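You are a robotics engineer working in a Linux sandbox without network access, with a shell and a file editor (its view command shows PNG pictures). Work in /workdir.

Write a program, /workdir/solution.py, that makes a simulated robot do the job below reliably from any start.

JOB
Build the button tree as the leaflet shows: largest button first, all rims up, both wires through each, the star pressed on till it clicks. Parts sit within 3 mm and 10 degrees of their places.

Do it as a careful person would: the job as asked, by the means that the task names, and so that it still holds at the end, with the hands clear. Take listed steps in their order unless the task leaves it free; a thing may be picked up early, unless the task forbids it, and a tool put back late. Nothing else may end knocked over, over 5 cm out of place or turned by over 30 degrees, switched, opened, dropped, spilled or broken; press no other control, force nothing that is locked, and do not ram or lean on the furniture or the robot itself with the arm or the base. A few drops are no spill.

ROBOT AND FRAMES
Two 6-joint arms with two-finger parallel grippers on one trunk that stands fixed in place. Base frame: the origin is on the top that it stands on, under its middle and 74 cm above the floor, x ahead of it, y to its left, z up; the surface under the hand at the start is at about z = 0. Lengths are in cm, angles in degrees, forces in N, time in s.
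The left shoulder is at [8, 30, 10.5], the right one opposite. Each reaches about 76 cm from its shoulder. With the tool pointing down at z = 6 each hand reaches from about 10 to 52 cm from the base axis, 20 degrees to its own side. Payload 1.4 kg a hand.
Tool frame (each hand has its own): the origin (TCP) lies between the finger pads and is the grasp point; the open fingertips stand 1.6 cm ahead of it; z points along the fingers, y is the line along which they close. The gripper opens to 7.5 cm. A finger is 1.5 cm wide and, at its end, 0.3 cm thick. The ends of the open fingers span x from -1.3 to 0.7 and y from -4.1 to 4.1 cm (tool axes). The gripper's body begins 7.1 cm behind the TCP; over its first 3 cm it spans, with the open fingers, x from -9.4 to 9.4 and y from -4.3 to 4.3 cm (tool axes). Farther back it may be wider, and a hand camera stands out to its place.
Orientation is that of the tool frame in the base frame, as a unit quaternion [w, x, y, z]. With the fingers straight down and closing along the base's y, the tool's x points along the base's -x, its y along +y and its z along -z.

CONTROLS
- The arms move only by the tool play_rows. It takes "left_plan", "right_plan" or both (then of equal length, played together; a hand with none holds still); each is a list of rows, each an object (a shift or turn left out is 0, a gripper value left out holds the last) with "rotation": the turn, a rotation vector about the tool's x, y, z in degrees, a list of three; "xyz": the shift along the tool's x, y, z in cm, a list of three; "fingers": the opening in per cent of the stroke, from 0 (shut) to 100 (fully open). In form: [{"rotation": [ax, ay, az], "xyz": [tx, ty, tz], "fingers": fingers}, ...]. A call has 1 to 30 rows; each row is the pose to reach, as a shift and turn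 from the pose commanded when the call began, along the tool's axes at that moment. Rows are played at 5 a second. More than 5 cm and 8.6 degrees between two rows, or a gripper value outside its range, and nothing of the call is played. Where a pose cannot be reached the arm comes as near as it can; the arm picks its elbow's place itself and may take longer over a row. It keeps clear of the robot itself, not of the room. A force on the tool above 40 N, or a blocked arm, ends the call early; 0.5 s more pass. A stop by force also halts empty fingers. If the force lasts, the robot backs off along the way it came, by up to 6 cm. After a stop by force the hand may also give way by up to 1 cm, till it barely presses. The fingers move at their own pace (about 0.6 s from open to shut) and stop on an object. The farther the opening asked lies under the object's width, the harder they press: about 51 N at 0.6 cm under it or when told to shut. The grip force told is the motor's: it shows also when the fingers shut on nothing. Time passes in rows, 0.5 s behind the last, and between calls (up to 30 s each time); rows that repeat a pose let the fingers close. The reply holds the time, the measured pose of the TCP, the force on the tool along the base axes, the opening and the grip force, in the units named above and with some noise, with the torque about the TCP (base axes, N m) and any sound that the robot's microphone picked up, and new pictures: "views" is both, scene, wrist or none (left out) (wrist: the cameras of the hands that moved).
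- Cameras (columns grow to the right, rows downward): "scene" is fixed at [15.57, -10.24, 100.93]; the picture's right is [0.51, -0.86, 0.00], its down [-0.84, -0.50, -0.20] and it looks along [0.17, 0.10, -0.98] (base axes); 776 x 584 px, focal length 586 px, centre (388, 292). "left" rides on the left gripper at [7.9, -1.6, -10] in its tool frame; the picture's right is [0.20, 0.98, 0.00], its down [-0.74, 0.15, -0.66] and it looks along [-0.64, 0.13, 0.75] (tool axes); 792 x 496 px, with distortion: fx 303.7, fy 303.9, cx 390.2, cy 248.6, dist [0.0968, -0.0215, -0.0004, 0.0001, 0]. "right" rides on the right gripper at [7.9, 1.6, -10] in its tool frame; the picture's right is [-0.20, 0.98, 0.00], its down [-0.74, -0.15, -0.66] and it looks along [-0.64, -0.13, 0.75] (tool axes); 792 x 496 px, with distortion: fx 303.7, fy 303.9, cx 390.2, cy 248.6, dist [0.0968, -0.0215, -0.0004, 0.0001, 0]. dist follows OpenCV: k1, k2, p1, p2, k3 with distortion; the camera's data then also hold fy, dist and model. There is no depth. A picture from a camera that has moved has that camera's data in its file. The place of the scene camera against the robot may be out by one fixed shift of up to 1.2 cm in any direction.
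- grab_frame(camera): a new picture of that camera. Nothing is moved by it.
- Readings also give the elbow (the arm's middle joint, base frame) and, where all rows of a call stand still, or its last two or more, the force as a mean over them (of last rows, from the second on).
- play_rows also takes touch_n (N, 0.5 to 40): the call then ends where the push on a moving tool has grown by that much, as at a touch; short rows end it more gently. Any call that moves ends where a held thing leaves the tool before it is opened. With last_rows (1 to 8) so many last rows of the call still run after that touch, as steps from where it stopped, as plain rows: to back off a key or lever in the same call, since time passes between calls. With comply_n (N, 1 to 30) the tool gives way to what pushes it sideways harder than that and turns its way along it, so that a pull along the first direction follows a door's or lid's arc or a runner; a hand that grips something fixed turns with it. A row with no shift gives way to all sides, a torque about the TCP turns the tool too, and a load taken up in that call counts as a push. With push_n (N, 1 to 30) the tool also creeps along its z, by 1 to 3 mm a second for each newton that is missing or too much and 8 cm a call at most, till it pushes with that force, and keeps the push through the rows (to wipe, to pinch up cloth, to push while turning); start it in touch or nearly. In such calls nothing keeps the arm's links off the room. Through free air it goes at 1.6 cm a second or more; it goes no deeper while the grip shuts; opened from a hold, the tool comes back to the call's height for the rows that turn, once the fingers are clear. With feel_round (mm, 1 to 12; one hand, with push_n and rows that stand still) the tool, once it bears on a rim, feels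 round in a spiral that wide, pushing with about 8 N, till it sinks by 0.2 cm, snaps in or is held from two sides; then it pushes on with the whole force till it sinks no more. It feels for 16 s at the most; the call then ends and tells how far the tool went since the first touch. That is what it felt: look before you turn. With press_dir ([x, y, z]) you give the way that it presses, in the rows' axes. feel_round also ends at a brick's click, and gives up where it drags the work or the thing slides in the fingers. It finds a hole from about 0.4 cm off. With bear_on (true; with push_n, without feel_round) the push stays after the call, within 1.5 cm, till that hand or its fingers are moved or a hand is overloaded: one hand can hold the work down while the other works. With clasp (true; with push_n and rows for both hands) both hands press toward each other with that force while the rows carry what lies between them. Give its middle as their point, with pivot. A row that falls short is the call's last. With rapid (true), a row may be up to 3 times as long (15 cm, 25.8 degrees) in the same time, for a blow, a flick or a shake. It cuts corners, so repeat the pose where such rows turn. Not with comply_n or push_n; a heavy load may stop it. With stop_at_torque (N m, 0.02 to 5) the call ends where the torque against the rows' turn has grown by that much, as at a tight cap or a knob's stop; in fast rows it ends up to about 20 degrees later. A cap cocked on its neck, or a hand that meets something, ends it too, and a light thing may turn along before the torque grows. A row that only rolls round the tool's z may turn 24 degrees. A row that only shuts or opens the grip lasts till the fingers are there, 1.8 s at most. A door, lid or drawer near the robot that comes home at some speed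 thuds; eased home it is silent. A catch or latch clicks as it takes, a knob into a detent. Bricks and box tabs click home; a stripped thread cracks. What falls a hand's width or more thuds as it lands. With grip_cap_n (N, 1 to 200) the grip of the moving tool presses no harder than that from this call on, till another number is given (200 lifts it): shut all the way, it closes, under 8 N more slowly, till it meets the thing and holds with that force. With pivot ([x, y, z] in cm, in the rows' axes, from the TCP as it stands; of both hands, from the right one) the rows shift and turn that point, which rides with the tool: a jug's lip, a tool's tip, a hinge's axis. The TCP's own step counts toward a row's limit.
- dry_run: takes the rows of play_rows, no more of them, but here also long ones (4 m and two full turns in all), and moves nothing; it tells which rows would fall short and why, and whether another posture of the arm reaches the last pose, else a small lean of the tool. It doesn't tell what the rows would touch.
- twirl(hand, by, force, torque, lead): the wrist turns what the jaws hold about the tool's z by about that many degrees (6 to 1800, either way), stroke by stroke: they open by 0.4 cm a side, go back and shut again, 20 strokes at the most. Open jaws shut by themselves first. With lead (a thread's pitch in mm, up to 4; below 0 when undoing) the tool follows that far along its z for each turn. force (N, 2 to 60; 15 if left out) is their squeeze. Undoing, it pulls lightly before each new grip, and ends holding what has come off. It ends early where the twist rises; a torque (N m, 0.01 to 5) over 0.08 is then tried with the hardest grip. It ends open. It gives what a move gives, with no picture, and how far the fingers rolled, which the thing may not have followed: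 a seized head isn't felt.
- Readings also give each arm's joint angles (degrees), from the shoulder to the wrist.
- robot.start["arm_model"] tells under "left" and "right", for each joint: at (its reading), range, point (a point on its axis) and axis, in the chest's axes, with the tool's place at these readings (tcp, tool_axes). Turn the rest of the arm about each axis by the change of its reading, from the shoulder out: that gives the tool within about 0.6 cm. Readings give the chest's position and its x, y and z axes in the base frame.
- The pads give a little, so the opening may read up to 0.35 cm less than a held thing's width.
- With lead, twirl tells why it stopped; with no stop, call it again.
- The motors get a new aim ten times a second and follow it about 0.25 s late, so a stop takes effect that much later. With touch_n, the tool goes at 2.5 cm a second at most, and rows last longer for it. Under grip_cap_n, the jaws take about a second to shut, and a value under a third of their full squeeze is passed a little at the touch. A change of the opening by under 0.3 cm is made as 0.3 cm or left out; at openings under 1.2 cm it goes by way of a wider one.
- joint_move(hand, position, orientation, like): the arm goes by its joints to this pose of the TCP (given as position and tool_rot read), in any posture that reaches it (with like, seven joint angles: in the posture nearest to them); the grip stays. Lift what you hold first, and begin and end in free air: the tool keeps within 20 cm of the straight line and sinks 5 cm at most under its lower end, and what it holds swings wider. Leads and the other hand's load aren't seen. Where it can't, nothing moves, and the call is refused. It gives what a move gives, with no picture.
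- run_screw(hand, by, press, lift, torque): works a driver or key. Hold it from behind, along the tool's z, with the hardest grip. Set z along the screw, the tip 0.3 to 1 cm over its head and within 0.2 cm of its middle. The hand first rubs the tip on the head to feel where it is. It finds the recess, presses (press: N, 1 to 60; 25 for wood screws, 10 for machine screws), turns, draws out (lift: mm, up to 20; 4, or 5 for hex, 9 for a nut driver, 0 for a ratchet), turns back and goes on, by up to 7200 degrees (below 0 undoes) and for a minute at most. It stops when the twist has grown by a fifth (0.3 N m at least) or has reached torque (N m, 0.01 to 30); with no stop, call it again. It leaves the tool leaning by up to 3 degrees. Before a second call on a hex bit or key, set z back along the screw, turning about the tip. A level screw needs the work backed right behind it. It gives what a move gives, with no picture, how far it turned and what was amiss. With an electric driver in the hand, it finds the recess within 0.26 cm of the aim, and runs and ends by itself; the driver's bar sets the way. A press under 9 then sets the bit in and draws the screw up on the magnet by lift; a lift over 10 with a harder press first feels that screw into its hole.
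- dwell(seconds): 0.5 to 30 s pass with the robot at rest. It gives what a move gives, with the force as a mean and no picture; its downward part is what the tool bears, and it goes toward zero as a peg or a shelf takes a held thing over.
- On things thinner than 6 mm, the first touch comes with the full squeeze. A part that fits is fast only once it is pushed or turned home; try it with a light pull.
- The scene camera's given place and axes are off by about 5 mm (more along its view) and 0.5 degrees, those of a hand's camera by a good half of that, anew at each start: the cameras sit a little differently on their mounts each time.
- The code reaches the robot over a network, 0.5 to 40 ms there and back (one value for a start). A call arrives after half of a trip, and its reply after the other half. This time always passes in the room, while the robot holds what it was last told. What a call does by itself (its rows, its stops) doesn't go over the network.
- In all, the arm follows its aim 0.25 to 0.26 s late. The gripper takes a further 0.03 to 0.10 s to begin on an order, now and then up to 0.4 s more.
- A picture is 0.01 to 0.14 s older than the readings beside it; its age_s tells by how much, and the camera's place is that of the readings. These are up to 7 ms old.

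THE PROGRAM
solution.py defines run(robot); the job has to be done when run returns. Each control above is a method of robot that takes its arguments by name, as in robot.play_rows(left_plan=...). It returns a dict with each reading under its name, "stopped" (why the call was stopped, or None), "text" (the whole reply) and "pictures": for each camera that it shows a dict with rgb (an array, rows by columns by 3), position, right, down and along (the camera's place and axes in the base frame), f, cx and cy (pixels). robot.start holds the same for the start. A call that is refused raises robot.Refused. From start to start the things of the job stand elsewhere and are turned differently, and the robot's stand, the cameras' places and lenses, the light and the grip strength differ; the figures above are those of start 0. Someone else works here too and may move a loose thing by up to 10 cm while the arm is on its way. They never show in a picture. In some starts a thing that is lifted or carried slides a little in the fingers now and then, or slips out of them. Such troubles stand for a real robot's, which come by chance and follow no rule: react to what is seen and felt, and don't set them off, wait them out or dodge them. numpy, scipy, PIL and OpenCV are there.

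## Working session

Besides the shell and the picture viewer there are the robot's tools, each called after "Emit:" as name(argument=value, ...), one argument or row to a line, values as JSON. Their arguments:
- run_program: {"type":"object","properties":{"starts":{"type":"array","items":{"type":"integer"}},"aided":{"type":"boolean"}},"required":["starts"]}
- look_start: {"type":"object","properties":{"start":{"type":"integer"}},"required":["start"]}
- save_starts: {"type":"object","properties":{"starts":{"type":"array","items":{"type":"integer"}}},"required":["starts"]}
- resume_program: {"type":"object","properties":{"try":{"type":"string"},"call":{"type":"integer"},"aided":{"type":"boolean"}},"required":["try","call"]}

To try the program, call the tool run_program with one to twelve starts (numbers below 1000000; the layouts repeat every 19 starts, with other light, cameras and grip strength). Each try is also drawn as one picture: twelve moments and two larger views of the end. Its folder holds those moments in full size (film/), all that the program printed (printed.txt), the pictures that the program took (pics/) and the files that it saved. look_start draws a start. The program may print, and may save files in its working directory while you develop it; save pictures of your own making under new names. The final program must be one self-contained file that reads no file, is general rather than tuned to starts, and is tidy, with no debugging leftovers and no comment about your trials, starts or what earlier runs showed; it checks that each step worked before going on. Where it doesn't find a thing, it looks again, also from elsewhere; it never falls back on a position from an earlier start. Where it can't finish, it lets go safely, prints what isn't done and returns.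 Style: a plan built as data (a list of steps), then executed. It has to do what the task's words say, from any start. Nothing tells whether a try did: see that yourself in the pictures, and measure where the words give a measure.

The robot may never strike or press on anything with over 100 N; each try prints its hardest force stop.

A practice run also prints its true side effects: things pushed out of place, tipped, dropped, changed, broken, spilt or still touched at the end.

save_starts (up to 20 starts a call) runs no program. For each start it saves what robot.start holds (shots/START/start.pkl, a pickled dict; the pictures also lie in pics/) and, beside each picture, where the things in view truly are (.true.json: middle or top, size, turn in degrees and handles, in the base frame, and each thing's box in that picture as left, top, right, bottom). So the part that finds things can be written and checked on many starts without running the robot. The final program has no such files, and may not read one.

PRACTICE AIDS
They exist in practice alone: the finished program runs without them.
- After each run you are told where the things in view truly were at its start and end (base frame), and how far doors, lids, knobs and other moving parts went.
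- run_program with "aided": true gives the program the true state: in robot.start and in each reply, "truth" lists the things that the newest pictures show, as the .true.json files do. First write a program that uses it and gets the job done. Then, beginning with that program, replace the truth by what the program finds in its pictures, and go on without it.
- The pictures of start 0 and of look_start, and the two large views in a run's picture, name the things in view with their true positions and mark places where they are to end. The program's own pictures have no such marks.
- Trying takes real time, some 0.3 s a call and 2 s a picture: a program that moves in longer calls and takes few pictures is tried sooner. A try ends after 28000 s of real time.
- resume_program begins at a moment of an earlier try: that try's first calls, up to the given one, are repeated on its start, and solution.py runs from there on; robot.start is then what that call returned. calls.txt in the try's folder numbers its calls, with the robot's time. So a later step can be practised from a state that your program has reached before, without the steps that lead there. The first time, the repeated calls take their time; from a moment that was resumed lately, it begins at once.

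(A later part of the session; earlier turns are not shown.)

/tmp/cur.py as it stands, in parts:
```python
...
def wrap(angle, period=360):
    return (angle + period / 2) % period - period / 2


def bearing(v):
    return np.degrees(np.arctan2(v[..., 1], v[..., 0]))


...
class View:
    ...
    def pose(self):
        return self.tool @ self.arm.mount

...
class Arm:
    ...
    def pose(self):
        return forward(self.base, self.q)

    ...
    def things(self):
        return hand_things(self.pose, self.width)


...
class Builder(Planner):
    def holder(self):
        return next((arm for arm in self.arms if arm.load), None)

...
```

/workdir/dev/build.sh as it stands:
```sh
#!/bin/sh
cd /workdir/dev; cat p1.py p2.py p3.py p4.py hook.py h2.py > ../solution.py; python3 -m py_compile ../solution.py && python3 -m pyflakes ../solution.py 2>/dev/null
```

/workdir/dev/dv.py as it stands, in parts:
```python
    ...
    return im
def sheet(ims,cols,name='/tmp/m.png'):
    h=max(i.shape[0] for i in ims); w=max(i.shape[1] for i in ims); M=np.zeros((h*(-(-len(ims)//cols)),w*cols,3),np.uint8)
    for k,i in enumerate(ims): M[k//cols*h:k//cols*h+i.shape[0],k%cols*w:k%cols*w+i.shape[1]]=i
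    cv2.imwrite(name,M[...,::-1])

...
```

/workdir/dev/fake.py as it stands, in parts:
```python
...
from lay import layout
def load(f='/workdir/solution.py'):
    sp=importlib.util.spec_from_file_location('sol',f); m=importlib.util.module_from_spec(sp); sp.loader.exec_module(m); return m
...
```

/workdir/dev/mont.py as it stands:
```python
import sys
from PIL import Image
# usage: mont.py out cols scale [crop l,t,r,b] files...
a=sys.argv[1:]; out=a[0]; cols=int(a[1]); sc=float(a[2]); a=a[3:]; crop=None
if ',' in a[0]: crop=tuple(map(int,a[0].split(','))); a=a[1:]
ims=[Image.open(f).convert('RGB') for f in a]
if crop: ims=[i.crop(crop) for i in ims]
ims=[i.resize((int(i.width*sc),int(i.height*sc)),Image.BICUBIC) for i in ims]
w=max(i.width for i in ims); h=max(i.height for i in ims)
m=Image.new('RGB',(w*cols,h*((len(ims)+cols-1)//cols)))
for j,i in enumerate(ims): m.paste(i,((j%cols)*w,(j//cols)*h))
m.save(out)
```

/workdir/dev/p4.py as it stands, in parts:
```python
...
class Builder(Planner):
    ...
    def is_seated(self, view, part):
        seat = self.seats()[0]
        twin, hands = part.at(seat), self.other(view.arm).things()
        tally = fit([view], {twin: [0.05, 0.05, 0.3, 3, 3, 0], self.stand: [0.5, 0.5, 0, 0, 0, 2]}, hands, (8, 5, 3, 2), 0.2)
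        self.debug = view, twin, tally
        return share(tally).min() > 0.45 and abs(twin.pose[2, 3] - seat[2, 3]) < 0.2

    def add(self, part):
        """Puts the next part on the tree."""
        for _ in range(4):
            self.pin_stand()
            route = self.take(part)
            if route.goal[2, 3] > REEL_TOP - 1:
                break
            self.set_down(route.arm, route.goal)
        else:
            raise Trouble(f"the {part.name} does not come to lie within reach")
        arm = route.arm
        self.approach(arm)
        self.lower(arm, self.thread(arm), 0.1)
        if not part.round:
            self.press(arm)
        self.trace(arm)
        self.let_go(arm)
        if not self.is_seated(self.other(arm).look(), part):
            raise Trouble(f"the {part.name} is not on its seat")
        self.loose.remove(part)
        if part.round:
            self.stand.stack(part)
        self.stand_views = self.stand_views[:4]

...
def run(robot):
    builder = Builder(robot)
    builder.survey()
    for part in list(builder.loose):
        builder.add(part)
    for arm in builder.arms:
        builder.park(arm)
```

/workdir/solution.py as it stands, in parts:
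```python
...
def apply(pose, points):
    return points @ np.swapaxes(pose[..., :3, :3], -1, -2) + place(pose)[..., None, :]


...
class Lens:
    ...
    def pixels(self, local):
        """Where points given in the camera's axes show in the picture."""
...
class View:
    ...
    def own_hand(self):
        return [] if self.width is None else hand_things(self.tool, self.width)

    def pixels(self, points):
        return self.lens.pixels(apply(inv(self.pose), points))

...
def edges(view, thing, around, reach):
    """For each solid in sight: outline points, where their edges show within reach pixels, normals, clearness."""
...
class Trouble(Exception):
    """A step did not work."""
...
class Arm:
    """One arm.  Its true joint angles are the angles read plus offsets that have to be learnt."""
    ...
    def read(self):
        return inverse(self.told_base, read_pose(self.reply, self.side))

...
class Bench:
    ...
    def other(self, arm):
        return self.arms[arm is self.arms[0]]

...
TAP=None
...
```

View /workdir/runs/013_start10/film.png

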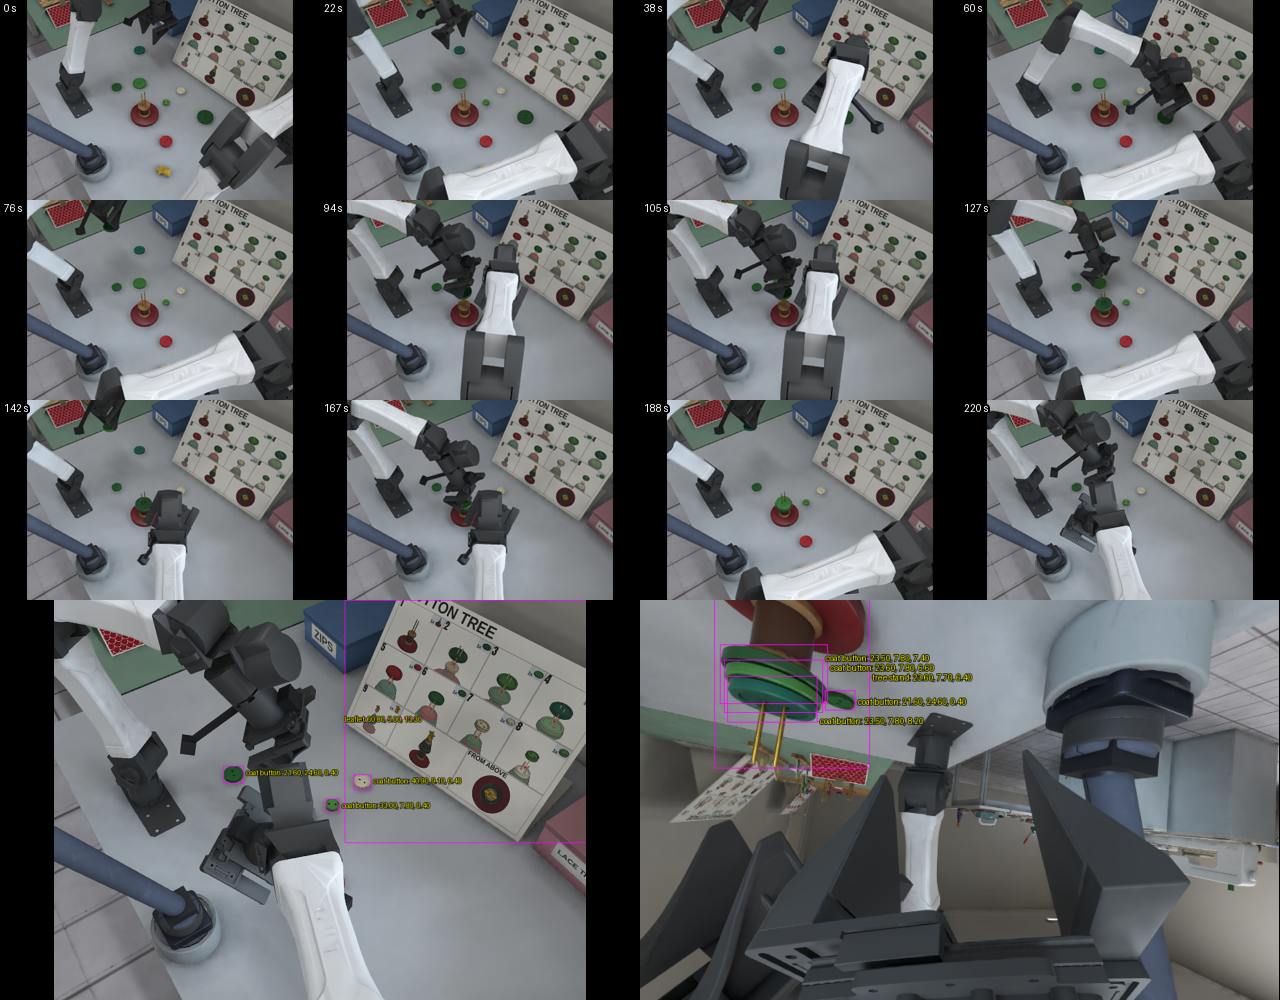

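```bash
cd /workdir/runs; df -h /workdir | tail -1; du -sh 013_*; ls 013_start0 013_start0/pics | head -70 | tr '\n' ' '; cat 013_start0/pics/$(ls 013_start0/pics | grep json | sed -n 12p) | head -c 700; echo; tail -n 25 013_start6/say.txt | cut -c1-200
```

```text
/dev/vda        252G  2.7G   79G   4% /
16M	013_start0
33M	013_start10
41M	013_start3
16M	013_start6
013_start0: calls.txt film film.png pics printed.txt say.txt solution.py  013_start0/pics: 000_left.json 000_left.png 000_right.json 000_right.png 000_scene.json 000_scene.png 004_left.json 004_left.png 006_left.json 006_left.png 009_left.json 009_left.png 011_left.json 011_left.png 014_left.json 014_left.png 018_right.json 018_right.png 020_right.json 020_right.png 023_right.json 023_right.png 025_right.json 025_right.png 028_right.json 028_right.png 031_right.json 031_right.png 033_right.json 033_right.png 038_right.json 038_right.png 043_left.json 043_left.png 047_right.json 047_right.png 048_left.json 048_left.png 054_right.json 054_right.png 055_left.json 055_left.png 059_right.json 059_right.png 060_left.json 060_left.png 062_right.json 062_right.png 063_left.json 063_left.png 079_left.json 079_left.png {"position": [20.72, -4.77, 29.86], "right": [-0.2633, 0.9437, 0.2002], "down": [0.5126, -0.0389, 0.8577], "along": [0.8173, 0.3285, -0.4735], "f": 303.7, "cx": 390.2, "cy": 248.6, "fy": 303.9, "dist": [0.0968, -0.0215, -0.0004, 0.0001, 0], "model": "radial", "age_s": 0.051}
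  File "solution.py", line 1257, in run
    try: _run(TAP)
         ~~~~^^^^^
  File "solution.py", line 1188, in run
    builder.add(part)
    ~~~~~~~~~~~^^^^^^
  File "solution.py", line 1160, in add
    route = self.take(part)
  File "solution.py", line 1223, in g
    try: r=f(s,*a,**k)
           ~^^^^^^^^^^
  File "solution.py", line 1024, in take
    self.go(arm, inverse(arm.base, hover), opening(part))
    ~~~~~~~^^^^^^^^^^^^^^^^^^^^^^^^^^^^^^^^^^^^^^^^^^^^^^
  File "solution.py", line 785, in go
    return arm.travel(way[1:], width)
           ~~~~~~~~~~^^^^^^^^^^^^^^^^
  File "solution.py", line 681, in travel
    self.play(np.array([np.interp(marks, effort, joint) for joint in dense.T]).T, width)
    ~~~~~~~~~^^^^^^^^^^^^^^^^^^^^^^^^^^^^^^^^^^^^^^^^^^^^^^^^^^^^^^^^^^^^^^^^^^^^^^^^^^^
  File "solution.py", line 666, in play
    raise Trouble(f"the {self.side} arm was stopped: {self.reply['stopped'] or 'out of reach'}")
<run_path>.Trouble: the right arm was stopped: out of reach

end t 117.3 calls 73 cpu 12.818108423
```

```bash
cd /workdir/dev; cat > hook.py <<'EOF'

# ======== dev hooks
import pickle, time
np.set_printoptions(precision=2,suppress=True,linewidth=170)
_f=None
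def say(*a):
    global _f
    if _f is None: _f=open('say.txt','w')
    print(*a,file=_f,flush=True)
class Tap:
    def __init__(s,robot):
        s.r=robot; s.start=robot.start; s.Refused=robot.Refused; s.truth={}; s.n=0
        s.f=None if hasattr(robot,'replaying') and robot.replaying is True else open('replay.pkl','wb'); s.rec('start',{},robot.start)
    def rec(s,name,k,o):
        if s.f: pickle.dump((name,k,dict(o)),s.f); s.f.flush()
        for t in o.get('truth') or []: s.truth[t['size'][0] if t['name']=='coat button' else t['name']]=t
        if 't' in o: s.t=o['t']
        return o
    def __getattr__(s,name):
        def f(**k):
            s.n+=1; return s.rec(name,k,getattr(s.r,name)(**k))
        return f
EOF
cat > rp.py <<'EOF'
# offline replay: from rp import *; m,b=replay('014_start0',upto)  (code of that run, or cur=True for the present code)
import pickle,sys,os,types,numpy as np,cv2,glob
np.set_printoptions(precision=2,suppress=True,linewidth=190)
class Stop(BaseException): pass
def log(run):
    f=open(f'/workdir/runs/{run}/replay.pkl','rb'); L=[]
    try:
        while True: L.append(pickle.load(f))
    except EOFError: return L
class Replay:
    replaying=True
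    class Refused(Exception): pass
    def __init__(s,run,upto): s.L=log(run); s.start=s.L[0][2]; s.n=0; s.upto=min(upto,len(s.L)-1)
    def next(s,name):
        if s.n>=s.upto: raise Stop
        s.n+=1
        if s.L[s.n][0]!=name: print('diverged at',s.n); raise Stop
        return s.L[s.n][2]
    def __getattr__(s,name): return lambda **k:s.next(name)
def module(f):
    m=types.ModuleType('sol'); sys.modules['sol']=m; exec(compile(open(f).read(),f,'exec'),m.__dict__); return m
def replay(run,upto=99999,cur=False,patch=None):
    m=module('/workdir/solution.py' if cur else f'/workdir/runs/{run}/solution.py'); d=f'/tmp/rp{os.getpid()}'; os.makedirs(d,exist_ok=True); os.chdir(d)
    keep=[]; i0=m.Builder.__init__
    def init(s,*a): keep.append(s); i0(s,*a)
    m.Builder.__init__=init; m.VIEWS={}; l0=m.Arm.look
    def look(s):
        v=l0(s); m.VIEWS[m.TAP.n]=v; return v
    m.Arm.look=look
    if patch: patch(m)
    try: m.run(Replay(run,upto))
    except Stop: pass
    return m,keep[0]
def draw(m,view,things,around=(),size=600,box=None,reach=3,fresh=True):
    px=np.vstack([view.pixels(m.apply(t.pose,s.corners)) for t in things for s in t.solids])
    if box is None: box=np.r_[px.min(0)-12,px.max(0)+12]
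    l,t,r,b=np.clip(np.array(box).astype(int),0,[780,484,792,496]); sc=size/max(r-l,b-t,1)
    im=np.clip(255*(view.image[t:max(b,t+5),l:max(r,l+5)]/200)**.8,0,255).astype(np.uint8); im=cv2.resize(im,None,fx=sc,fy=sc,interpolation=cv2.INTER_CUBIC)
    f=lambda p:tuple(np.round((p-[l,t]+.5)*sc-.5).astype(int).tolist())
    for th in things:
        for P,M,N,W in (m.edges(view,th,[*things,*around,*view.own_hand()],reach) if fresh else view.matches[th]).values():
            for p,q,w in zip(view.pixels(m.apply(th.pose,P)),M,W):
                cv2.circle(im,f(p),1,(0,255,255),-1)
                if w>.3: cv2.circle(im,f(q),1,(255,0,255),-1)
    return im
def sheet(ims,cols,name='/tmp/m.png'):
    h=max(i.shape[0] for i in ims); w=max(i.shape[1] for i in ims); M=np.zeros((h*(-(-len(ims)//cols)),w*cols,3),np.uint8)
    for k,i in enumerate(ims): M[k//cols*h:k//cols*h+i.shape[0],k%cols*w:k%cols*w+i.shape[1]]=i
    cv2.imwrite(name,M[...,::-1])
EOF
python3 - <<'EOF'
import re
s=open('/workdir/dev/p4.py').read()
s=s.replace('''        if not self.is_seated(self.other(arm).look(), part):
            raise Trouble(f"the {part.name} is not on its seat")
''','''        self.is_seated(self.other(arm).look(), part)
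''')
open('/workdir/dev/p4.py','w').write(s)
EOF
./build.sh; cd ../runs/013_start3/pics; ls | tr '\n' ' ' | sed 's/[0-9_a-z]*json//g'; python3 /workdir/dev/mont.py /tmp/m.png 2 0.8 $(ls *_right.png | sed -n 10,11p)
```

```text
000_left. 000_left.png 000_right. 000_right.png 000_scene. 000_scene.png 004_left. 004_left.png 006_left. 006_left.png 009_left. 009_left.png 011_left. 011_left.png 014_left. 014_left.png 018_right. 018_right.png 020_right. 020_right.png 023_right. 023_right.png 025_right. 025_right.png 028_right. 028_right.png 032_left. 032_left.png 035_left. 035_left.png 039_right. 039_right.png 042_right. 042_right.png 044_right. 044_right.png 047_right. 047_right.png 050_right. 050_right.png 053_right. 053_right.png 056_right. 056_right.png 060_left. 060_left.png 064_right. 064_right.png 068_left. 068_left.png 072_right. 072_right.png 074_right. 074_right.png 078_right. 078_right.png 082_left. 082_left.png 087_right. 087_right.png 092_left. 092_left.png 094_left. 094_left.png 097_left. 097_left.png 099_left. 099_left.png 104_right. 104_right.png 106_right. 106_right.png 109_right. 109_right.png 111_right. 111_right.png 113_right. 113_right.png 116_right. 116_right.png 119_left. 119_left.png 123_right. 123_right.png 126_left. 126_left.png 130_right. 130_right.png 132_right. 132_right.png 135_right. 135_right.png 139_left. 139_left.png 142_right. 142_right.png 146_left. 146_left.png 148_left. 148_left.png 150_left. 150_left.png 153_left. 153_left.png 156_left. 156_left.png 159_left. 159_left.png 162_right. 162_right.png 164_right. 164_right.png 166_right. 166_right.png 169_right. 169_right.png 171_right. 171_right.png 174_left. 174_left.png 178_right. 178_right.png 181_left. 181_left.png 184_right. 184_right.png 187_right. 187_right.png 190_right. 190_right.png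 193_left. 193_left.png 198_right. 198_right.png 202_left. 202_left.png 204_left. 204_left.png 207_left. 207_left.png 209_left. 209_left.png 212_left. 212_left.png 214_left. 214_left.png 
```

Emit:
run_program(
  starts=[0,1,3,6,10,12],
  aided=true,
)

```text
start 0: the program ran to its end; ended at 263 s after 253 calls; force stops 0; side effects: bt button4 is still touched; picture: runs/014_start0/film.png
truly, at the start (base frame, cm): tree stand middle [20.7, 1.7, 6.4], turned 138.0 degrees; coat button middle [37.4, -15.0, 0.4], turned 80.0 degrees; coat button middle [38.2, 12.8, 0.4], turned -137.0 degrees; coat button middle [49.8, 20.4, 0.4], turned -172.0 degrees; coat button middle [25.8, -11.7, 0.4], turned 49.0 degrees; coat button middle [24.1, 20.3, 0.4], turned -93.0 degrees; coat button middle [35.5, -3.4, 0.4], turned 117.0 degrees; coat button middle [35.0, 21.6, 0.4], turned 11.0 degrees; tree star middle [12.2, -15.6, 0.9], turned 144.0 degrees; stock box middle [66.5, -32.5, 4.1], turned -90.0 degrees; stock box middle [66.5, 39.5, 4.1], turned -90.0 degrees; leaflet middle [66.3, 8.5, 13.3], turned -88.0 degrees; stock box middle [66.5, -52.5, 4.1], turned -90.0 degrees
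truly, at the end (base frame, cm): tree stand middle [20.7, 1.7, 6.4], turned 138.0 degrees; coat button middle [20.8, 1.7, 6.6], turned 138.0 degrees; coat button middle [20.7, 1.8, 7.4], turned 135.0 degrees; coat button middle [20.8, 1.8, 8.2], turned 137.0 degrees; coat button middle [20.8, 1.5, 15.0], turned 138.0 degrees; coat button middle [24.1, 20.3, 0.4], turned -93.0 degrees; coat button middle [35.5, -3.4, 0.4], turned 117.0 degrees; coat button middle [35.0, 21.6, 0.4], turned 11.0 degrees
EXC Trouble('the stand is not where it was')

start 1: the program ran to its end; ended at 469 s after 431 calls; force stops 0; side effects: none; picture: runs/014_start1/film.png
truly, at the start (base frame, cm): tree stand middle [39.2, 2.0, 6.4], turned -8.0 degrees; coat button middle [37.5, -24.8, 0.4], turned 88.0 degrees; coat button middle [25.6, -7.5, 0.4], turned 70.0 degrees; coat button middle [42.7, 19.8, 0.4], turned 14.0 degrees; coat button middle [12.7, -10.7, 0.4], turned 23.0 degrees; coat button middle [34.3, 25.3, 0.4], turned -178.0 degrees; coat button middle [48.1, -9.0, 0.4], turned -135.0 degrees; coat button middle [50.9, 1.3, 0.4], turned 151.0 degrees; tree star middle [33.2, -14.9, 0.9], turned -175.0 degrees; stock box middle [66.5, -32.5, 4.1], turned -90.0 degrees; stock box middle [66.5, 39.5, 4.1], turned -90.0 degrees; leaflet middle [66.0, 7.3, 13.3], turned -84.0 degrees; stock box middle [66.5, -52.5, 4.1], turned -90.0 degrees
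truly, at the end (base frame, cm): tree stand middle [39.2, 2.0, 6.4], turned -8.0 degrees; coat button middle [39.2, 2.0, 6.6], turned 174.0 degrees; coat button middle [39.3, 2.1, 7.4], turned -7.0 degrees; coat button middle [39.2, 2.1, 8.2], turned -10.0 degrees; coat button middle [39.2, 2.1, 9.0], turned 171.0 degrees; coat button middle [39.2, 2.1, 9.8], turned 172.0 degrees; coat button middle [39.2, 2.0, 10.6], turned 171.0 degrees; coat button middle [39.2, 2.0, 11.4], turned 171.0 degrees; tree star middle [30.5, -34.7, 0.9], turned 133.0 degrees; stock box middle [66.5, -32.5, 4.1], turned -90.0 degrees; stock box middle [66.5, 39.5, 4.1], turned -90.0 degrees; cottage roof middle [24.0, 74.5, 4.5], turned -90.0 degrees; stock box middle [66.5, -52.5, 4.1], turned -90.0 degrees
EXC Trouble('the right arm was stopped: stopped in row 15 (right hand): the held thing left the tool; th

start 3: the program ran to its end; ended at 711 s after 509 calls; force stops 0; side effects: bt button3 is still touched; picture: runs/014_start3/film.png
truly, at the start (base frame, cm): tree stand middle [14.1, 7.0, 6.4], turned -164.0 degrees; coat button middle [44.8, -20.9, 0.4], turned 151.0 degrees; coat button middle [31.6, 17.2, 0.4], turned 177.0 degrees; coat button middle [46.0, 23.8, 0.4], turned -67.0 degrees; coat button middle [31.9, -13.4, 0.4], turned 66.0 degrees; coat button middle [19.8, 16.8, 0.4], turned -5.0 degrees; coat button middle [32.8, -5.7, 0.4], turned 77.0 degrees; coat button middle [42.4, 9.9, 0.4], turned 12.0 degrees; tree star middle [22.0, -23.5, 0.9], turned 34.0 degrees; stock box middle [66.5, -32.5, 4.1], turned -90.0 degrees; stock box middle [66.5, 39.5, 4.1], turned -90.0 degrees; stock box middle [66.5, -52.5, 4.1], turned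 -90.0 degrees; leaflet middle [61.9, 0.7, 13.3], turned -93.0 degrees
truly, at the end (base frame, cm): tree stand middle [14.1, 7.0, 6.4], turned -164.0 degrees; coat button middle [14.2, 6.9, 6.6], turned -165.0 degrees; coat button middle [14.0, 7.0, 7.4], turned -168.0 degrees; coat button middle [14.1, 6.9, 13.3], turned -145.0 degrees; coat button middle [31.9, -13.4, 0.4], turned 66.0 degrees; coat button middle [19.8, 16.8, 0.4], turned -5.0 degrees; coat button middle [32.8, -5.7, 0.4], turned 77.0 degrees; coat button middle [42.4, 9.9, 0.4], turned 12.0 degrees; tree star middle [22.0, -23.5, 0.9], turned 34.0 degrees; leaflet middle [61.9, 0.7, 13.3], turned -93.0 degrees
EXC Trouble('the 4.8 cm button does not go onto the wires')

start 6: the program ran to its end; ended at 62 s after 27 calls; force stops 0; side effects: none; picture: runs/014_start6/film.png
truly, at the start (base frame, cm): tree stand middle [31.1, 4.5, 6.4], turned -50.0 degrees; coat button middle [35.9, -12.5, 0.4], turned -19.0 degrees; coat button middle [14.7, 19.6, 0.4], turned 105.0 degrees; coat button middle [43.0, 30.1, 0.4], turned 161.0 degrees; coat button middle [26.8, -9.4, 0.4], turned -170.0 degrees; coat button middle [36.0, 28.7, 0.4], turned 4.0 degrees; coat button middle [45.9, -1.3, 0.4], turned -20.0 degrees; coat button middle [34.5, 16.0, 0.4], turned -73.0 degrees; tree star middle [15.7, -2.4, 0.9], turned -159.0 degrees; stock box middle [66.5, -27.5, 4.1], turned -90.0 degrees; stock box middle [66.5, 44.5, 4.1], turned -90.0 degrees; leaflet middle [61.5, 5.9, 13.3], turned -92.0 degrees; stock box middle [66.5, -47.5, 4.1], turned -90.0 degrees
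truly, at the end (base frame, cm): tree stand middle [31.1, 4.5, 6.4], turned -50.0 degrees; coat button middle [42.6, -17.5, 0.4], turned -20.0 degrees; coat button middle [14.7, 19.6, 0.4], turned 105.0 degrees; coat button middle [43.0, 30.1, 0.4], turned 161.0 degrees; coat button middle [36.0, 28.7, 0.4], turned 4.0 degrees; coat button middle [45.9, -1.3, 0.4], turned -20.0 degrees; coat button middle [34.5, 16.0, 0.4], turned -73.0 degrees; leaflet middle [61.5, 5.9, 13.3], turned -92.0 degrees; stock box middle [66.5, -27.5, 4.1], turned -90.0 degrees; stock box middle [66.5, -47.5, 4.1], turned -90.0 degrees
EXC Trouble('the 5.8 cm button is not between the fingers')

start 10: the program ran to its end; ended at 371 s after 334 calls; force stops 0; side effects: bt button6 is still touched; picture: runs/014_start10/film.png
truly, at the start (base frame, cm): tree stand middle [23.6, 7.7, 6.4], turned 3.0 degrees; coat button middle [40.8, -5.4, 0.4], turned -148.0 degrees; coat button middle [29.9, 21.2, 0.4], turned 171.0 degrees; coat button middle [39.8, 37.3, 0.4], turned 12.0 degrees; coat button middle [23.6, -5.5, 0.4], turned 11.0 degrees; coat button middle [21.6, 24.6, 0.4], turned -106.0 degrees; coat button middle [40.9, 9.1, 0.4], turned -74.0 degrees; coat button middle [33.0, 7.8, 0.4], turned -41.0 degrees; tree star middle [16.8, -13.4, 0.9], turned -148.0 degrees; stock box middle [66.5, -27.5, 4.1], turned -90.0 degrees; stock box middle [66.5, 44.5, 4.1], turned -90.0 degrees; leaflet middle [60.8, 5.0, 13.3], turned -79.0 degrees; stock box middle [66.5, -47.5, 4.1], turned -90.0 degrees
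truly, at the end (base frame, cm): tree stand middle [23.6, 7.7, 6.4], turned 3.0 degrees; coat button middle [23.6, 7.7, 6.6], turned -175.0 degrees; coat button middle [23.5, 7.8, 7.4], turned -178.0 degrees; coat button middle [23.6, 7.7, 8.2], turned 4.0 degrees; coat button middle [23.6, 7.7, 9.0], turned 2.0 degrees; coat button middle [23.5, 7.8, 9.8], turned -177.0 degrees; coat button middle [23.7, 7.8, 13.5], turned 178.0 degrees; coat button middle [33.0, 7.8, 0.4], turned -41.0 degrees; tree star middle [16.8, -13.4, 0.9], turned -148.0 degrees; leaflet middle [60.8, 5.0, 13.3], turned -79.0 degrees
EXC Trouble('the 3.2 cm button and the wires do not show clearly')

start 12: the program ran to its end; ended at 348 s after 351 calls; force stops 0; side effects: bt button4 is still touched; picture: runs/014_start12/film.png
truly, at the start (base frame, cm): tree stand middle [18.1, 5.0, 6.4], turned -16.0 degrees; coat button middle [32.0, -24.4, 0.4], turned 61.0 degrees; coat button middle [30.4, 14.3, 0.4], turned 38.0 degrees; coat button middle [36.9, 37.5, 0.4], turned 57.0 degrees; coat button middle [21.5, -4.9, 0.4], turned -2.0 degrees; coat button middle [27.4, 24.0, 0.4], turned -30.0 degrees; coat button middle [31.7, 0.0, 0.4], turned 48.0 degrees; coat button middle [38.0, 22.8, 0.4], turned -156.0 degrees; tree star middle [15.4, -7.9, 0.9], turned -1.0 degrees; stock box middle [61.5, -27.5, 4.1], turned -90.0 degrees; leaflet middle [56.2, 8.7, 13.3], turned -88.0 degrees; stock box middle [61.5, 44.5, 4.1], turned -90.0 degrees; stock box middle [61.5, -47.5, 4.1], turned -90.0 degrees
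truly, at the end (base frame, cm): tree stand middle [18.1, 5.0, 6.4], turned -16.0 degrees; coat button middle [18.1, 4.9, 6.6], turned 164.0 degrees; coat button middle [18.1, 5.0, 7.4], turned -20.0 degrees; coat button middle [18.1, 5.0, 8.2], turned -16.0 degrees; coat button middle [18.0, 5.0, 13.1], turned -25.0 degrees; coat button middle [27.4, 24.0, 0.4], turned -30.0 degrees; coat button middle [31.7, 0.0, 0.4], turned 48.0 degrees; coat button middle [38.0, 22.8, 0.4], turned -156.0 degrees; leaflet middle [56.2, 8.7, 13.3], turned -88.0 degrees
EXC Trouble('the 4.3 cm button does not go onto the wires')
```

```bash
cd /workdir/runs; f(){ grep -v '^  File\|^    \|pin_stand\|watch_post\|let_go\|Traceback' $1/say.txt | cut -c1-200; }; for s in 0 1 3 10 12; do echo == $s; f 014_start$s | grep is_seated | cut -c1-70; done; echo; f 014_start0 | tail -n 8; f 014_start1 | tail -n 9;  f 014_start3 | tail -n 30; f 014_start10 | tail -n 9; f 014_start12 | tail -n 24
```

```text
== 0
[119s #113-113 cpu0.0] is_seated True z 6.27 [0.56 0.87] truth (array(
[179s #177-177 cpu0.1] is_seated True z 7.07 [0.78 0.72] truth (array(
[229s #225-225 cpu0.1] is_seated True z 7.90 [0.86 0.7 ] truth (array(
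== 1
[98s #70-70 cpu0.0] is_seated True z 6.30 [0.74 0.73] truth (array([39
[158s #130-130 cpu0.1] is_seated True z 7.05 [0.76 0.71] truth (array(
[215s #186-186 cpu0.1] is_seated True z 7.82 [0.76 0.86] truth (array(
[280s #247-247 cpu0.1] is_seated True z 8.65 [0.73 0.77] truth (array(
[327s #290-290 cpu0.1] is_seated True z 9.43 [0.81 0.77] truth (array(
[397s #367-367 cpu0.1] is_seated True z 10.21 [0.68 0.65] truth (array
[447s #414-414 cpu0.1] is_seated True z 10.97 [0.68 0.82] truth (array
== 3
[552s #321-321 cpu0.0] is_seated True z 6.27 [0.84 0.81] truth (array(
[618s #389-389 cpu0.0] is_seated False z 6.79 [0.57 0.7 ] truth (array
== 10
[115s #86-86 cpu0.0] is_seated False z 6.44 [0.81 0.74] truth (array([
[169s #140-140 cpu0.0] is_seated False z 6.82 [0.3  0.86] truth (array
[220s #192-192 cpu0.1] is_seated True z 7.91 [0.89 0.66] truth (array(
[272s #241-241 cpu0.1] is_seated True z 8.68 [0.92 0.75] truth (array(
[328s #299-299 cpu0.1] is_seated True z 9.49 [0.84 0.55] truth (array(
== 12
[117s #80-80 cpu0.0] is_seated True z 6.33 [0.51 0.9 ] truth (array([1
[168s #125-125 cpu0.1] is_seated True z 6.98 [0.65 0.76] truth (array(
[226s #181-181 cpu0.1] is_seated True z 7.85 [0.9 0.8] truth (array([1

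[229s #225-225 cpu0.1] route 4.3 cm button right cost 1.3 goal [20.91  1.76  8.6 ] tilt 25 q [ 51.  -4.  42.  39. -22.  59.] 4.3 cm button: e[ 0.18 -0.04] z0.02 yaw e-1
[235s #228-228 cpu0.1] route 4.3 cm button right cost 1.3 goal [20.9   1.76  8.6 ] tilt 25 q [ 51.  -3.  42.  39. -22.  59.] 4.3 cm button: e[0.25 0.11] z-0.03 yaw e-1
[247s #225-242 cpu0.7] take 4.3 cm button w 4.14 hold [ 0.34 -0.03  1.82] tilt 0.5 truth (array([ 26.5, -10.9,   4.3]), 48.0, 1)
[263s #242-251 cpu0.5] approach 
[263s #253] thread TROUBLE the stand is not where it was
<run_path>.Trouble: the stand is not where it was

end t 262.6 calls 253 cpu 22.043814904
   #411 true way [0. 0.] z 11.4 yaw 1 tilt 2 F [0.3 0.  2.2] 
[447s #414-414 cpu0.1] is_seated True z 10.97 [0.68 0.82] truth (array([39.2,  2. , 11.4]), 171.0, 0)
[447s #414-414 cpu0.0] route star right cost 1.8 goal [39.44  2.1  11.8 ] tilt 14 q [ 39.  23.  14.  60. -12. -57.] star: e[ 0.14 -0.3 ] z1.55 yaw e-0
[454s #417-417 cpu0.0] route star right cost 1.8 goal [39.44  2.11 11.8 ] tilt 14 q [ 39.  23.  15.  59. -12. -58.] star: e[-0.03 -0.53] z1.30 yaw e1
[466s #414-430 cpu0.9] take star w 2.28 hold [0.56 0.   0.81] tilt 104.4 truth (array([ 33.3, -14.8,   5. ]), -174.0, 103)
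[469s #431] approach TROUBLE the right arm was stopped: stopped in row 15 (right hand): the held thing left the tool; the commanded pose is now the measured one
<run_path>.Trouble: the right arm was stopped: stopped in row 15 (right hand): the held thing left the tool; the commanded pose is now the measured one

end t 469.1 calls 431 cpu 42.435086774
[603s #341-375 cpu2.2] thread 
[614s #375-386 cpu0.0] lower 
   #386 true way [0.1 0. ] z 7.7 yaw 4 tilt 2 F [0.7 2.5 0.5] 
[618s #389-389 cpu0.0] is_seated False z 6.79 [0.57 0.7 ] truth (array([14. ,  7. ,  7.4]), -168.0, 0)
[618s #389-389 cpu0.1] route 4.8 cm button left cost 1.9 goal [14.33  7.01  7.8 ] tilt 30 q [-8. 15. 25. 20. -1.  1.] 4.8 cm button: e[0.22 0.09] z-0.17 yaw e-0
[626s #392-392 cpu0.0] route 4.8 cm button left cost 2.3 goal [14.34  7.01  7.8 ] tilt 30 q [-8. 15. 25. 20. -1.  1.] 4.8 cm button: e[0.38 0.06] z-0.28 yaw e-0
[638s #389-406 cpu0.6] take 4.8 cm button w 4.69 hold [0.34 0.11 2.04] tilt 2.1 truth (array([46.4, 23.8,  4.6]), -67.0, 0)
[654s #406-413 cpu0.8] approach 
   #415 way [ 0.15 -0.38 -1.96] spin [-0.6 -2.6  7.6] sh [0.75 0.75 0.66 0.89] true way [ 0.1 -0.4] z 15.3 yaw -12 tilt 2 F [ 0.  -1.2 -1.1] 
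   #420 way [-0.04 -0.02 -0.9 ] spin [ 0.   0.4 -0.4] sh [0.73 0.7  0.64 0.87] true way [ 0.  -0.1] z 14.2 yaw -18 tilt 2 F [ 1.4 -0.9  0.4] 
   #424 way [-0.05 -0.03 -0.22] spin [ 0.1  0.5 -1.1] sh [0.73 0.65 0.56 0.86] true way [ 0.  -0.1] z 13.6 yaw -19 tilt 2 F [ 1.3 -0.6  1. ] 
   #428 way [-0.   -0.01 -0.15] spin [ 0.   0.4 -1.1] sh [0.73 0.66 0.59 0.88] true way [0. 0.] z 13.5 yaw -19 tilt 2 F [1.8 0.  0.8] 
   #431 way [0.02 0.01 0.06] spin [ 0.5  0.6 -1.2] sh [0.73 0.65 0.6  0.88] true way [0. 0.] z 13.3 yaw -19 tilt 2 F [0.7 2.4 6.8] 
   #438 way [ 0.11 -0.06 -1.01] spin [ 0.9  0.9 -0.8] sh [0.74 0.69 0.65 0.87] true way [ 0.1 -0.1] z 14.3 yaw -19 tilt 3 F [-0.4  0.8  0. ] 
   #445 way [-0.04  0.03 -0.22] spin [ 0.5  0.7 -1.6] sh [0.75 0.67 0.61 0.88] true way [0. 0.] z 13.6 yaw -19 tilt 2 F [ 0.6 -0.3  0.9] 
   #448 way [-0.01 -0.04  0.05] spin [ 1.   0.6 -1.4] sh [0.74 0.64 0.58 0.87] true way [ 0.  -0.1] z 13.3 yaw -19 tilt 3 F [0.1 1.7 7.6] 
   #455 way [ 0.04 -0.01 -1.11] spin [ 1.6  0.9 -0.2] sh [0.72 0.7  0.69 0.87] true way [ 0.1 -0.1] z 14.4 yaw -19 tilt 4 F [0.2 0.1 0. ] 
   #462 way [-0.02 -0.07 -0.19] spin [-0.4  0.2 -1.2] sh [0.74 0.65 0.59 0.86] true way [ 0.  -0.1] z 13.5 yaw -19 tilt 1 F [ 0.   1.2 -1.1] 
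   #469 way [ 0.06  0.08 -0.08] spin [-0.7  0.2  0.4] sh [0.73 0.67 0.56 0.86] true way [0.1 0. ] z 13.4 yaw -19 tilt 1 F [-0.6 -0.3 -1. ] 
   #476 way [-0.02 -0.02 -0.25] spin [-0.2  0.3 -0.7] sh [0.74 0.68 0.61 0.87] true way [0. 0.] z 13.6 yaw -19 tilt 2 F [ 0.4 -2.   1.2] 
   #479 way [ 0.01 -0.05  0.06] spin [-0.   0.6 -1. ] sh [0.74 0.65 0.59 0.88] true way [ 0.  -0.1] z 13.3 yaw -19 tilt 2 F [-0.9  2.6 10.4] 
   #486 way [ 0.04 -0.07 -1.09] spin [0.4 0.5 0.4] sh [0.74 0.71 0.61 0.87] true way [ 0.1 -0.1] z 14.4 yaw -19 tilt 2 F [-0.7  0.6 -1. ] 
   #493 way [ 0.01  0.1  -0.32] spin [0.1 0.3 0.4] sh [0.74 0.67 0.57 0.87] true way [0.  0.1] z 13.7 yaw -19 tilt 2 F [ 1.  -1.1  1.6] 
   #500 way [ 0.07 -0.05 -0.19] spin [-0.   0.3  0.6] sh [0.71 0.67 0.6  0.84] true way [ 0.1 -0.1] z 13.5 yaw -19 tilt 2 F [ 0.2  1.5 -1.6] 
   #506 way [ 0.04  0.   -0.12] spin [-0.3  0.1  0.5] sh [0.73 0.67 0.55 0.86] true way [0. 0.] z 13.5 yaw -19 tilt 2 F [-1.   0.9 -0.9] 
   #509 way [0.01 0.14 0.04] spin [ 0.3 -0.  -0.7] sh [0.73 0.63 0.53 0.86] true way [0.  0.1] z 13.3 yaw -19 tilt 2 F [-0.1  0.8  5.5] 
[710s #509] thread TROUBLE the 4.8 cm button does not go onto the wires
<run_path>.Trouble: the 4.8 cm button does not go onto the wires

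end t 710.5 calls 509 cpu 61.30843351
[337s #302-302 cpu0.1] route 3.2 cm button left cost 2.1 goal [23.9   7.86 10.2 ] tilt 30 q [-37.  28.   4.  50.  29. -75.] 3.2 cm button: e[0.32 0.25] z-0.25 yaw e0
[346s #299-313 cpu0.7] take 3.2 cm button w 3.06 hold [0.51 0.02 1.71] tilt 1.4 truth (array([41.1,  8.8,  4.4]), -74.0, 0)
[364s #313-321 cpu1.2] approach 
   #323 way [ 0.04 -0.12 -2.  ] spin [-0.3  1.9 -9.2] sh [0.69 0.74 0.41 0.61] true way [ 0.1 -0.2] z 15.3 yaw -3 tilt 2 F [ 0.7 -1.7  1.9] 
   #327 way [ 0.07 -0.01 -0.94] spin [ 1.4 -2.7  1.7] sh [0.62 0.62 0.31 0.6 ] true way [ 0.1 -0.1] z 14.2 yaw 5 tilt 2 F [-0.2 -1.3  1.5] 
[371s #334] thread TROUBLE the 3.2 cm button and the wires do not show clearly
<run_path>.Trouble: the 3.2 cm button and the wires do not show clearly

end t 371.3 calls 334 cpu 32.173027653
   #232 way [ 0.   -0.   -0.22] spin [-0.1  0.2  2.3] sh [0.9  0.7  0.67 0.74] true way [0.1 0. ] z 13.5 yaw 8 tilt 0 F [-1.1 -1.8 -1.2] 
   #235 way [-0.03 -0.01  0.18] spin [-0.5  0.6  1.5] sh [0.9  0.71 0.72 0.71] true way [0. 0.] z 13.1 yaw 8 tilt 1 F [-1.   0.1  6.3] 
   #242 way [-0.04  0.04 -1.02] spin [-0.5  0.5  0.5] sh [0.91 0.7  0.73 0.77] true way [0.  0.1] z 14.3 yaw 8 tilt 1 F [ 0.1  1.1 -1.4] 
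   #249 way [-0.08 -0.09 -0.33] spin [-0.1  0.5  0.4] sh [0.9  0.76 0.62 0.72] true way [ 0.  -0.1] z 13.6 yaw 8 tilt 1 F [0.9 0.9 0.5] 
   #256 way [-0.03  0.05 -0.16] spin [-0.2  0.4  2. ] sh [0.88 0.76 0.66 0.76] true way [0.  0.1] z 13.4 yaw 9 tilt 1 F [ 0.9  0.6 -0.3] 
   #263 way [-0.07 -0.04 -0.25] spin [-0.3  0.5  0.6] sh [0.9  0.72 0.68 0.73] true way [0. 0.] z 13.5 yaw 9 tilt 1 F [1.1 2.5 0.8] 
   #268 way [-0.04  0.03 -0.14] spin [-0.2  0.4  0.9] sh [0.91 0.71 0.72 0.73] true way [0. 0.] z 13.4 yaw 9 tilt 1 F [-0.4  0.6 -1.3] 
   #271 way [ 0.04 -0.04  0.16] spin [-0.3  0.4  2.8] sh [0.89 0.76 0.63 0.72] true way [0.1 0. ] z 13.1 yaw 9 tilt 1 F [0.1 1.2 1.2] 
   #278 way [ 0.12 -0.08 -1.2 ] spin [-1.   0.6  5.9] sh [0.89 0.75 0.74 0.77] true way [ 0.2 -0.1] z 14.5 yaw 9 tilt 1 F [0.3 3.2 0.3] 
   #285 way [ 0.05 -0.07 -0.95] spin [ 0.1  0.  -5.1] sh [0.9  0.75 0.67 0.76] true way [ 0.1 -0.1] z 14.2 yaw 4 tilt 0 F [0.2 0.9 0.9] 
   #292 way [-0.    0.04 -0.88] spin [-0.2 -0.2 -0. ] sh [0.91 0.71 0.72 0.75] true way [0.1 0.1] z 14.2 yaw 8 tilt 0 F [ 0.3 -0.7 -2.1] 
   #299 way [-0.04 -0.08 -0.29] spin [ 0.1 -0.2  0.1] sh [0.88 0.77 0.69 0.72] true way [ 0.  -0.1] z 13.6 yaw 8 tilt 0 F [0.3 0.8 0.5] 
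   #306 way [-0.03 -0.09 -0.29] spin [-0.1 -0.3  0.2] sh [0.9  0.74 0.7  0.74] true way [ 0.  -0.1] z 13.6 yaw 8 tilt 0 F [-0.2  0.4 -0.4] 
   #313 way [-0.02 -0.06 -0.32] spin [-0.2 -0.1  0.3] sh [0.9  0.72 0.66 0.74] true way [ 0.  -0.1] z 13.6 yaw 8 tilt 0 F [0.9 1.8 1.8] 
   #320 way [ 0.03 -0.05 -0.28] spin [-0.1 -0.1 -0.8] sh [0.89 0.75 0.68 0.75] true way [0.1 0. ] z 13.6 yaw 8 tilt 0 F [-0.1  1.1  0.5] 
   #323 way [ 0.05 -0.05  0.19] spin [-0.2 -0.1  3.2] sh [0.88 0.77 0.65 0.71] true way [0.1 0. ] z 13.1 yaw 8 tilt 0 F [-0.3  1.   5.1] 
   #330 way [ 0.06 -0.01 -1.26] spin [-1.1  0.2  7. ] sh [0.91 0.72 0.74 0.78] true way [0.1 0. ] z 14.5 yaw 8 tilt 1 F [ 0.5 -2.2 -1.3] 
   #337 way [-0.07 -0.05 -0.86] spin [ 0.5 -0.3 -8.4] sh [0.89 0.72 0.68 0.78] true way [0. 0.] z 14.1 yaw 2 tilt 1 F [-0.2  0.8  0.5] 
   #344 way [ 0.07 -0.   -0.8 ] spin [-0.2  0.2  1. ] sh [0.9  0.75 0.73 0.78] true way [0.1 0. ] z 14.1 yaw 9 tilt 0 F [0.2 1.7 0.2] 
   #350 way [ 0.01  0.04 -0.29] spin [0.2 0.1 0.2] sh [0.89 0.68 0.71 0.74] true way [0.1 0. ] z 13.6 yaw 9 tilt 1 F [-0.5 -2.3  0.2] 
[348s #351] thread TROUBLE the 4.3 cm button does not go onto the wires
<run_path>.Trouble: the 4.3 cm button does not go onto the wires

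end t 348.1 calls 351 cpu 31.041219125
```

```bash
cd /workdir/dev; cat > a1.py <<'EOF'
from rp import *
def patch(m):
    def tr(s,arm,way=None,spin=None):
        p=arm.load; t,st=m.tr(p),m.tr(s.stand)
        if way is not None: R.append((m.TAP.n,p.name[:3],round(m.wrap(m.bearing(s.stand.pose[:3,0])-st[1],180)),round(m.wrap(m.bearing(p.pose[:3,0])-t[1],180))))
    m.Builder.trace=tr
for run in sys.argv[1:]:
    R=[]; m,b=replay(run,patch=patch); last=None; o=''
    for n,p,a,c in R:
        if p!=last: o+=f'\n {p} #{n}:'; last=p
        o+=f' {a}/{c}'
    print(run,o)
    ims=[]
    own,side,_=b.debug if len(b.debug)==3 and isinstance(b.debug[1],m.View) else (None,None,None)
    ks=sorted(m.VIEWS)[-2:]; arm=b.holder()
    if arm:
        for k in ks:
            v=m.VIEWS[k]; c=v.pixels((b.stand.centre+[0,0,12.5])[None])[0]; ims.append(draw(m,v,[arm.load,b.stand],arm.things() if v.arm is not arm else [],size=420,box=np.r_[c-90,c+90]))
        sheet(ims,2,f'/tmp/{run}.png')
EOF
export OMP_NUM_THREADS=1; (python3 a1.py 014_start3 014_start0 & python3 a1.py 014_start12 014_start10; wait); python3 mont.py /tmp/m.png 2 0.9 /tmp/014_start3.png /tmp/014_start0.png /tmp/014_start12.png /tmp/014_start10.png
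```

```text
EXC Trouble('the 4.3 cm button does not go onto the wires')
014_start12 
 5.8 #53: 0/2 1/0 1/1 1/-1
 5.3 #100: 0/-1 0/4 1/8 1/12
 4.8 #146: 0/-2 0/-1 0/-1 0/-2
 4.3 #204: 1/5 1/9 1/9 1/4 0/6 1/7 0/8 0/8 1/8 0/9 0/8 0/7 0/4 1/10 1/9 1/9 1/8 1/8 1/10 1/6 1/2 0/11 0/8 0/9
EXC Trouble('the 3.2 cm button and the wires do not show clearly')
014_start10 
 5.8 #46: 0/-1 0/-2 0/0 0/-1 0/-1 0/-1
 5.3 #108: 0/-1 0/1 0/0 0/0 0/0
 4.8 #165: 0/-2 0/-1 0/0 0/0 0/0
 4.3 #217: 0/3 0/0 0/0 0/1
 3.8 #262: 0/0 0/0 -1/0 0/0 0/-1 -1/0
 3.2 #323: 0/6 0/3
EXC Trouble('the 4.8 cm button does not go onto the wires')
014_start3 
 5.8 #187: -1/-18 -1/-17 -1/-17 -1/-17 -1/-18 -1/-16 -1/-17 -1/-14 -1/-16 -1/-17 -1/-16 -1/-17 -1/-9 -1/-13 -1/-9 -1/-8 -1/-6 -1/-1 -1/0 -1/0 -1/-1 -1/1
 5.3 #343: -1/0 -1/3 -1/1 -1/2 -1/1 -1/0 -2/2
 4.8 #415: -1/-21 -1/-19 -1/-19 -1/-19 -1/-19 -1/-20 -1/-18 -1/-18 -1/-20 -1/-19 -1/-20 -1/-19 -1/-19 -1/-20 -1/-20 -1/-20 -1/-20 -1/-19
EXC Trouble('the stand is not where it was')
014_start0 
 5.8 #38: 0/0 0/-1 0/0 0/-1 0/-1 0/0 0/0 0/0 0/-1 0/-1 0/0 0/0
 5.3 #137: -1/0 -1/1 -1/1 -1/1 -1/1
 4.8 #201: 0/0 0/1 0/1 0/1
```

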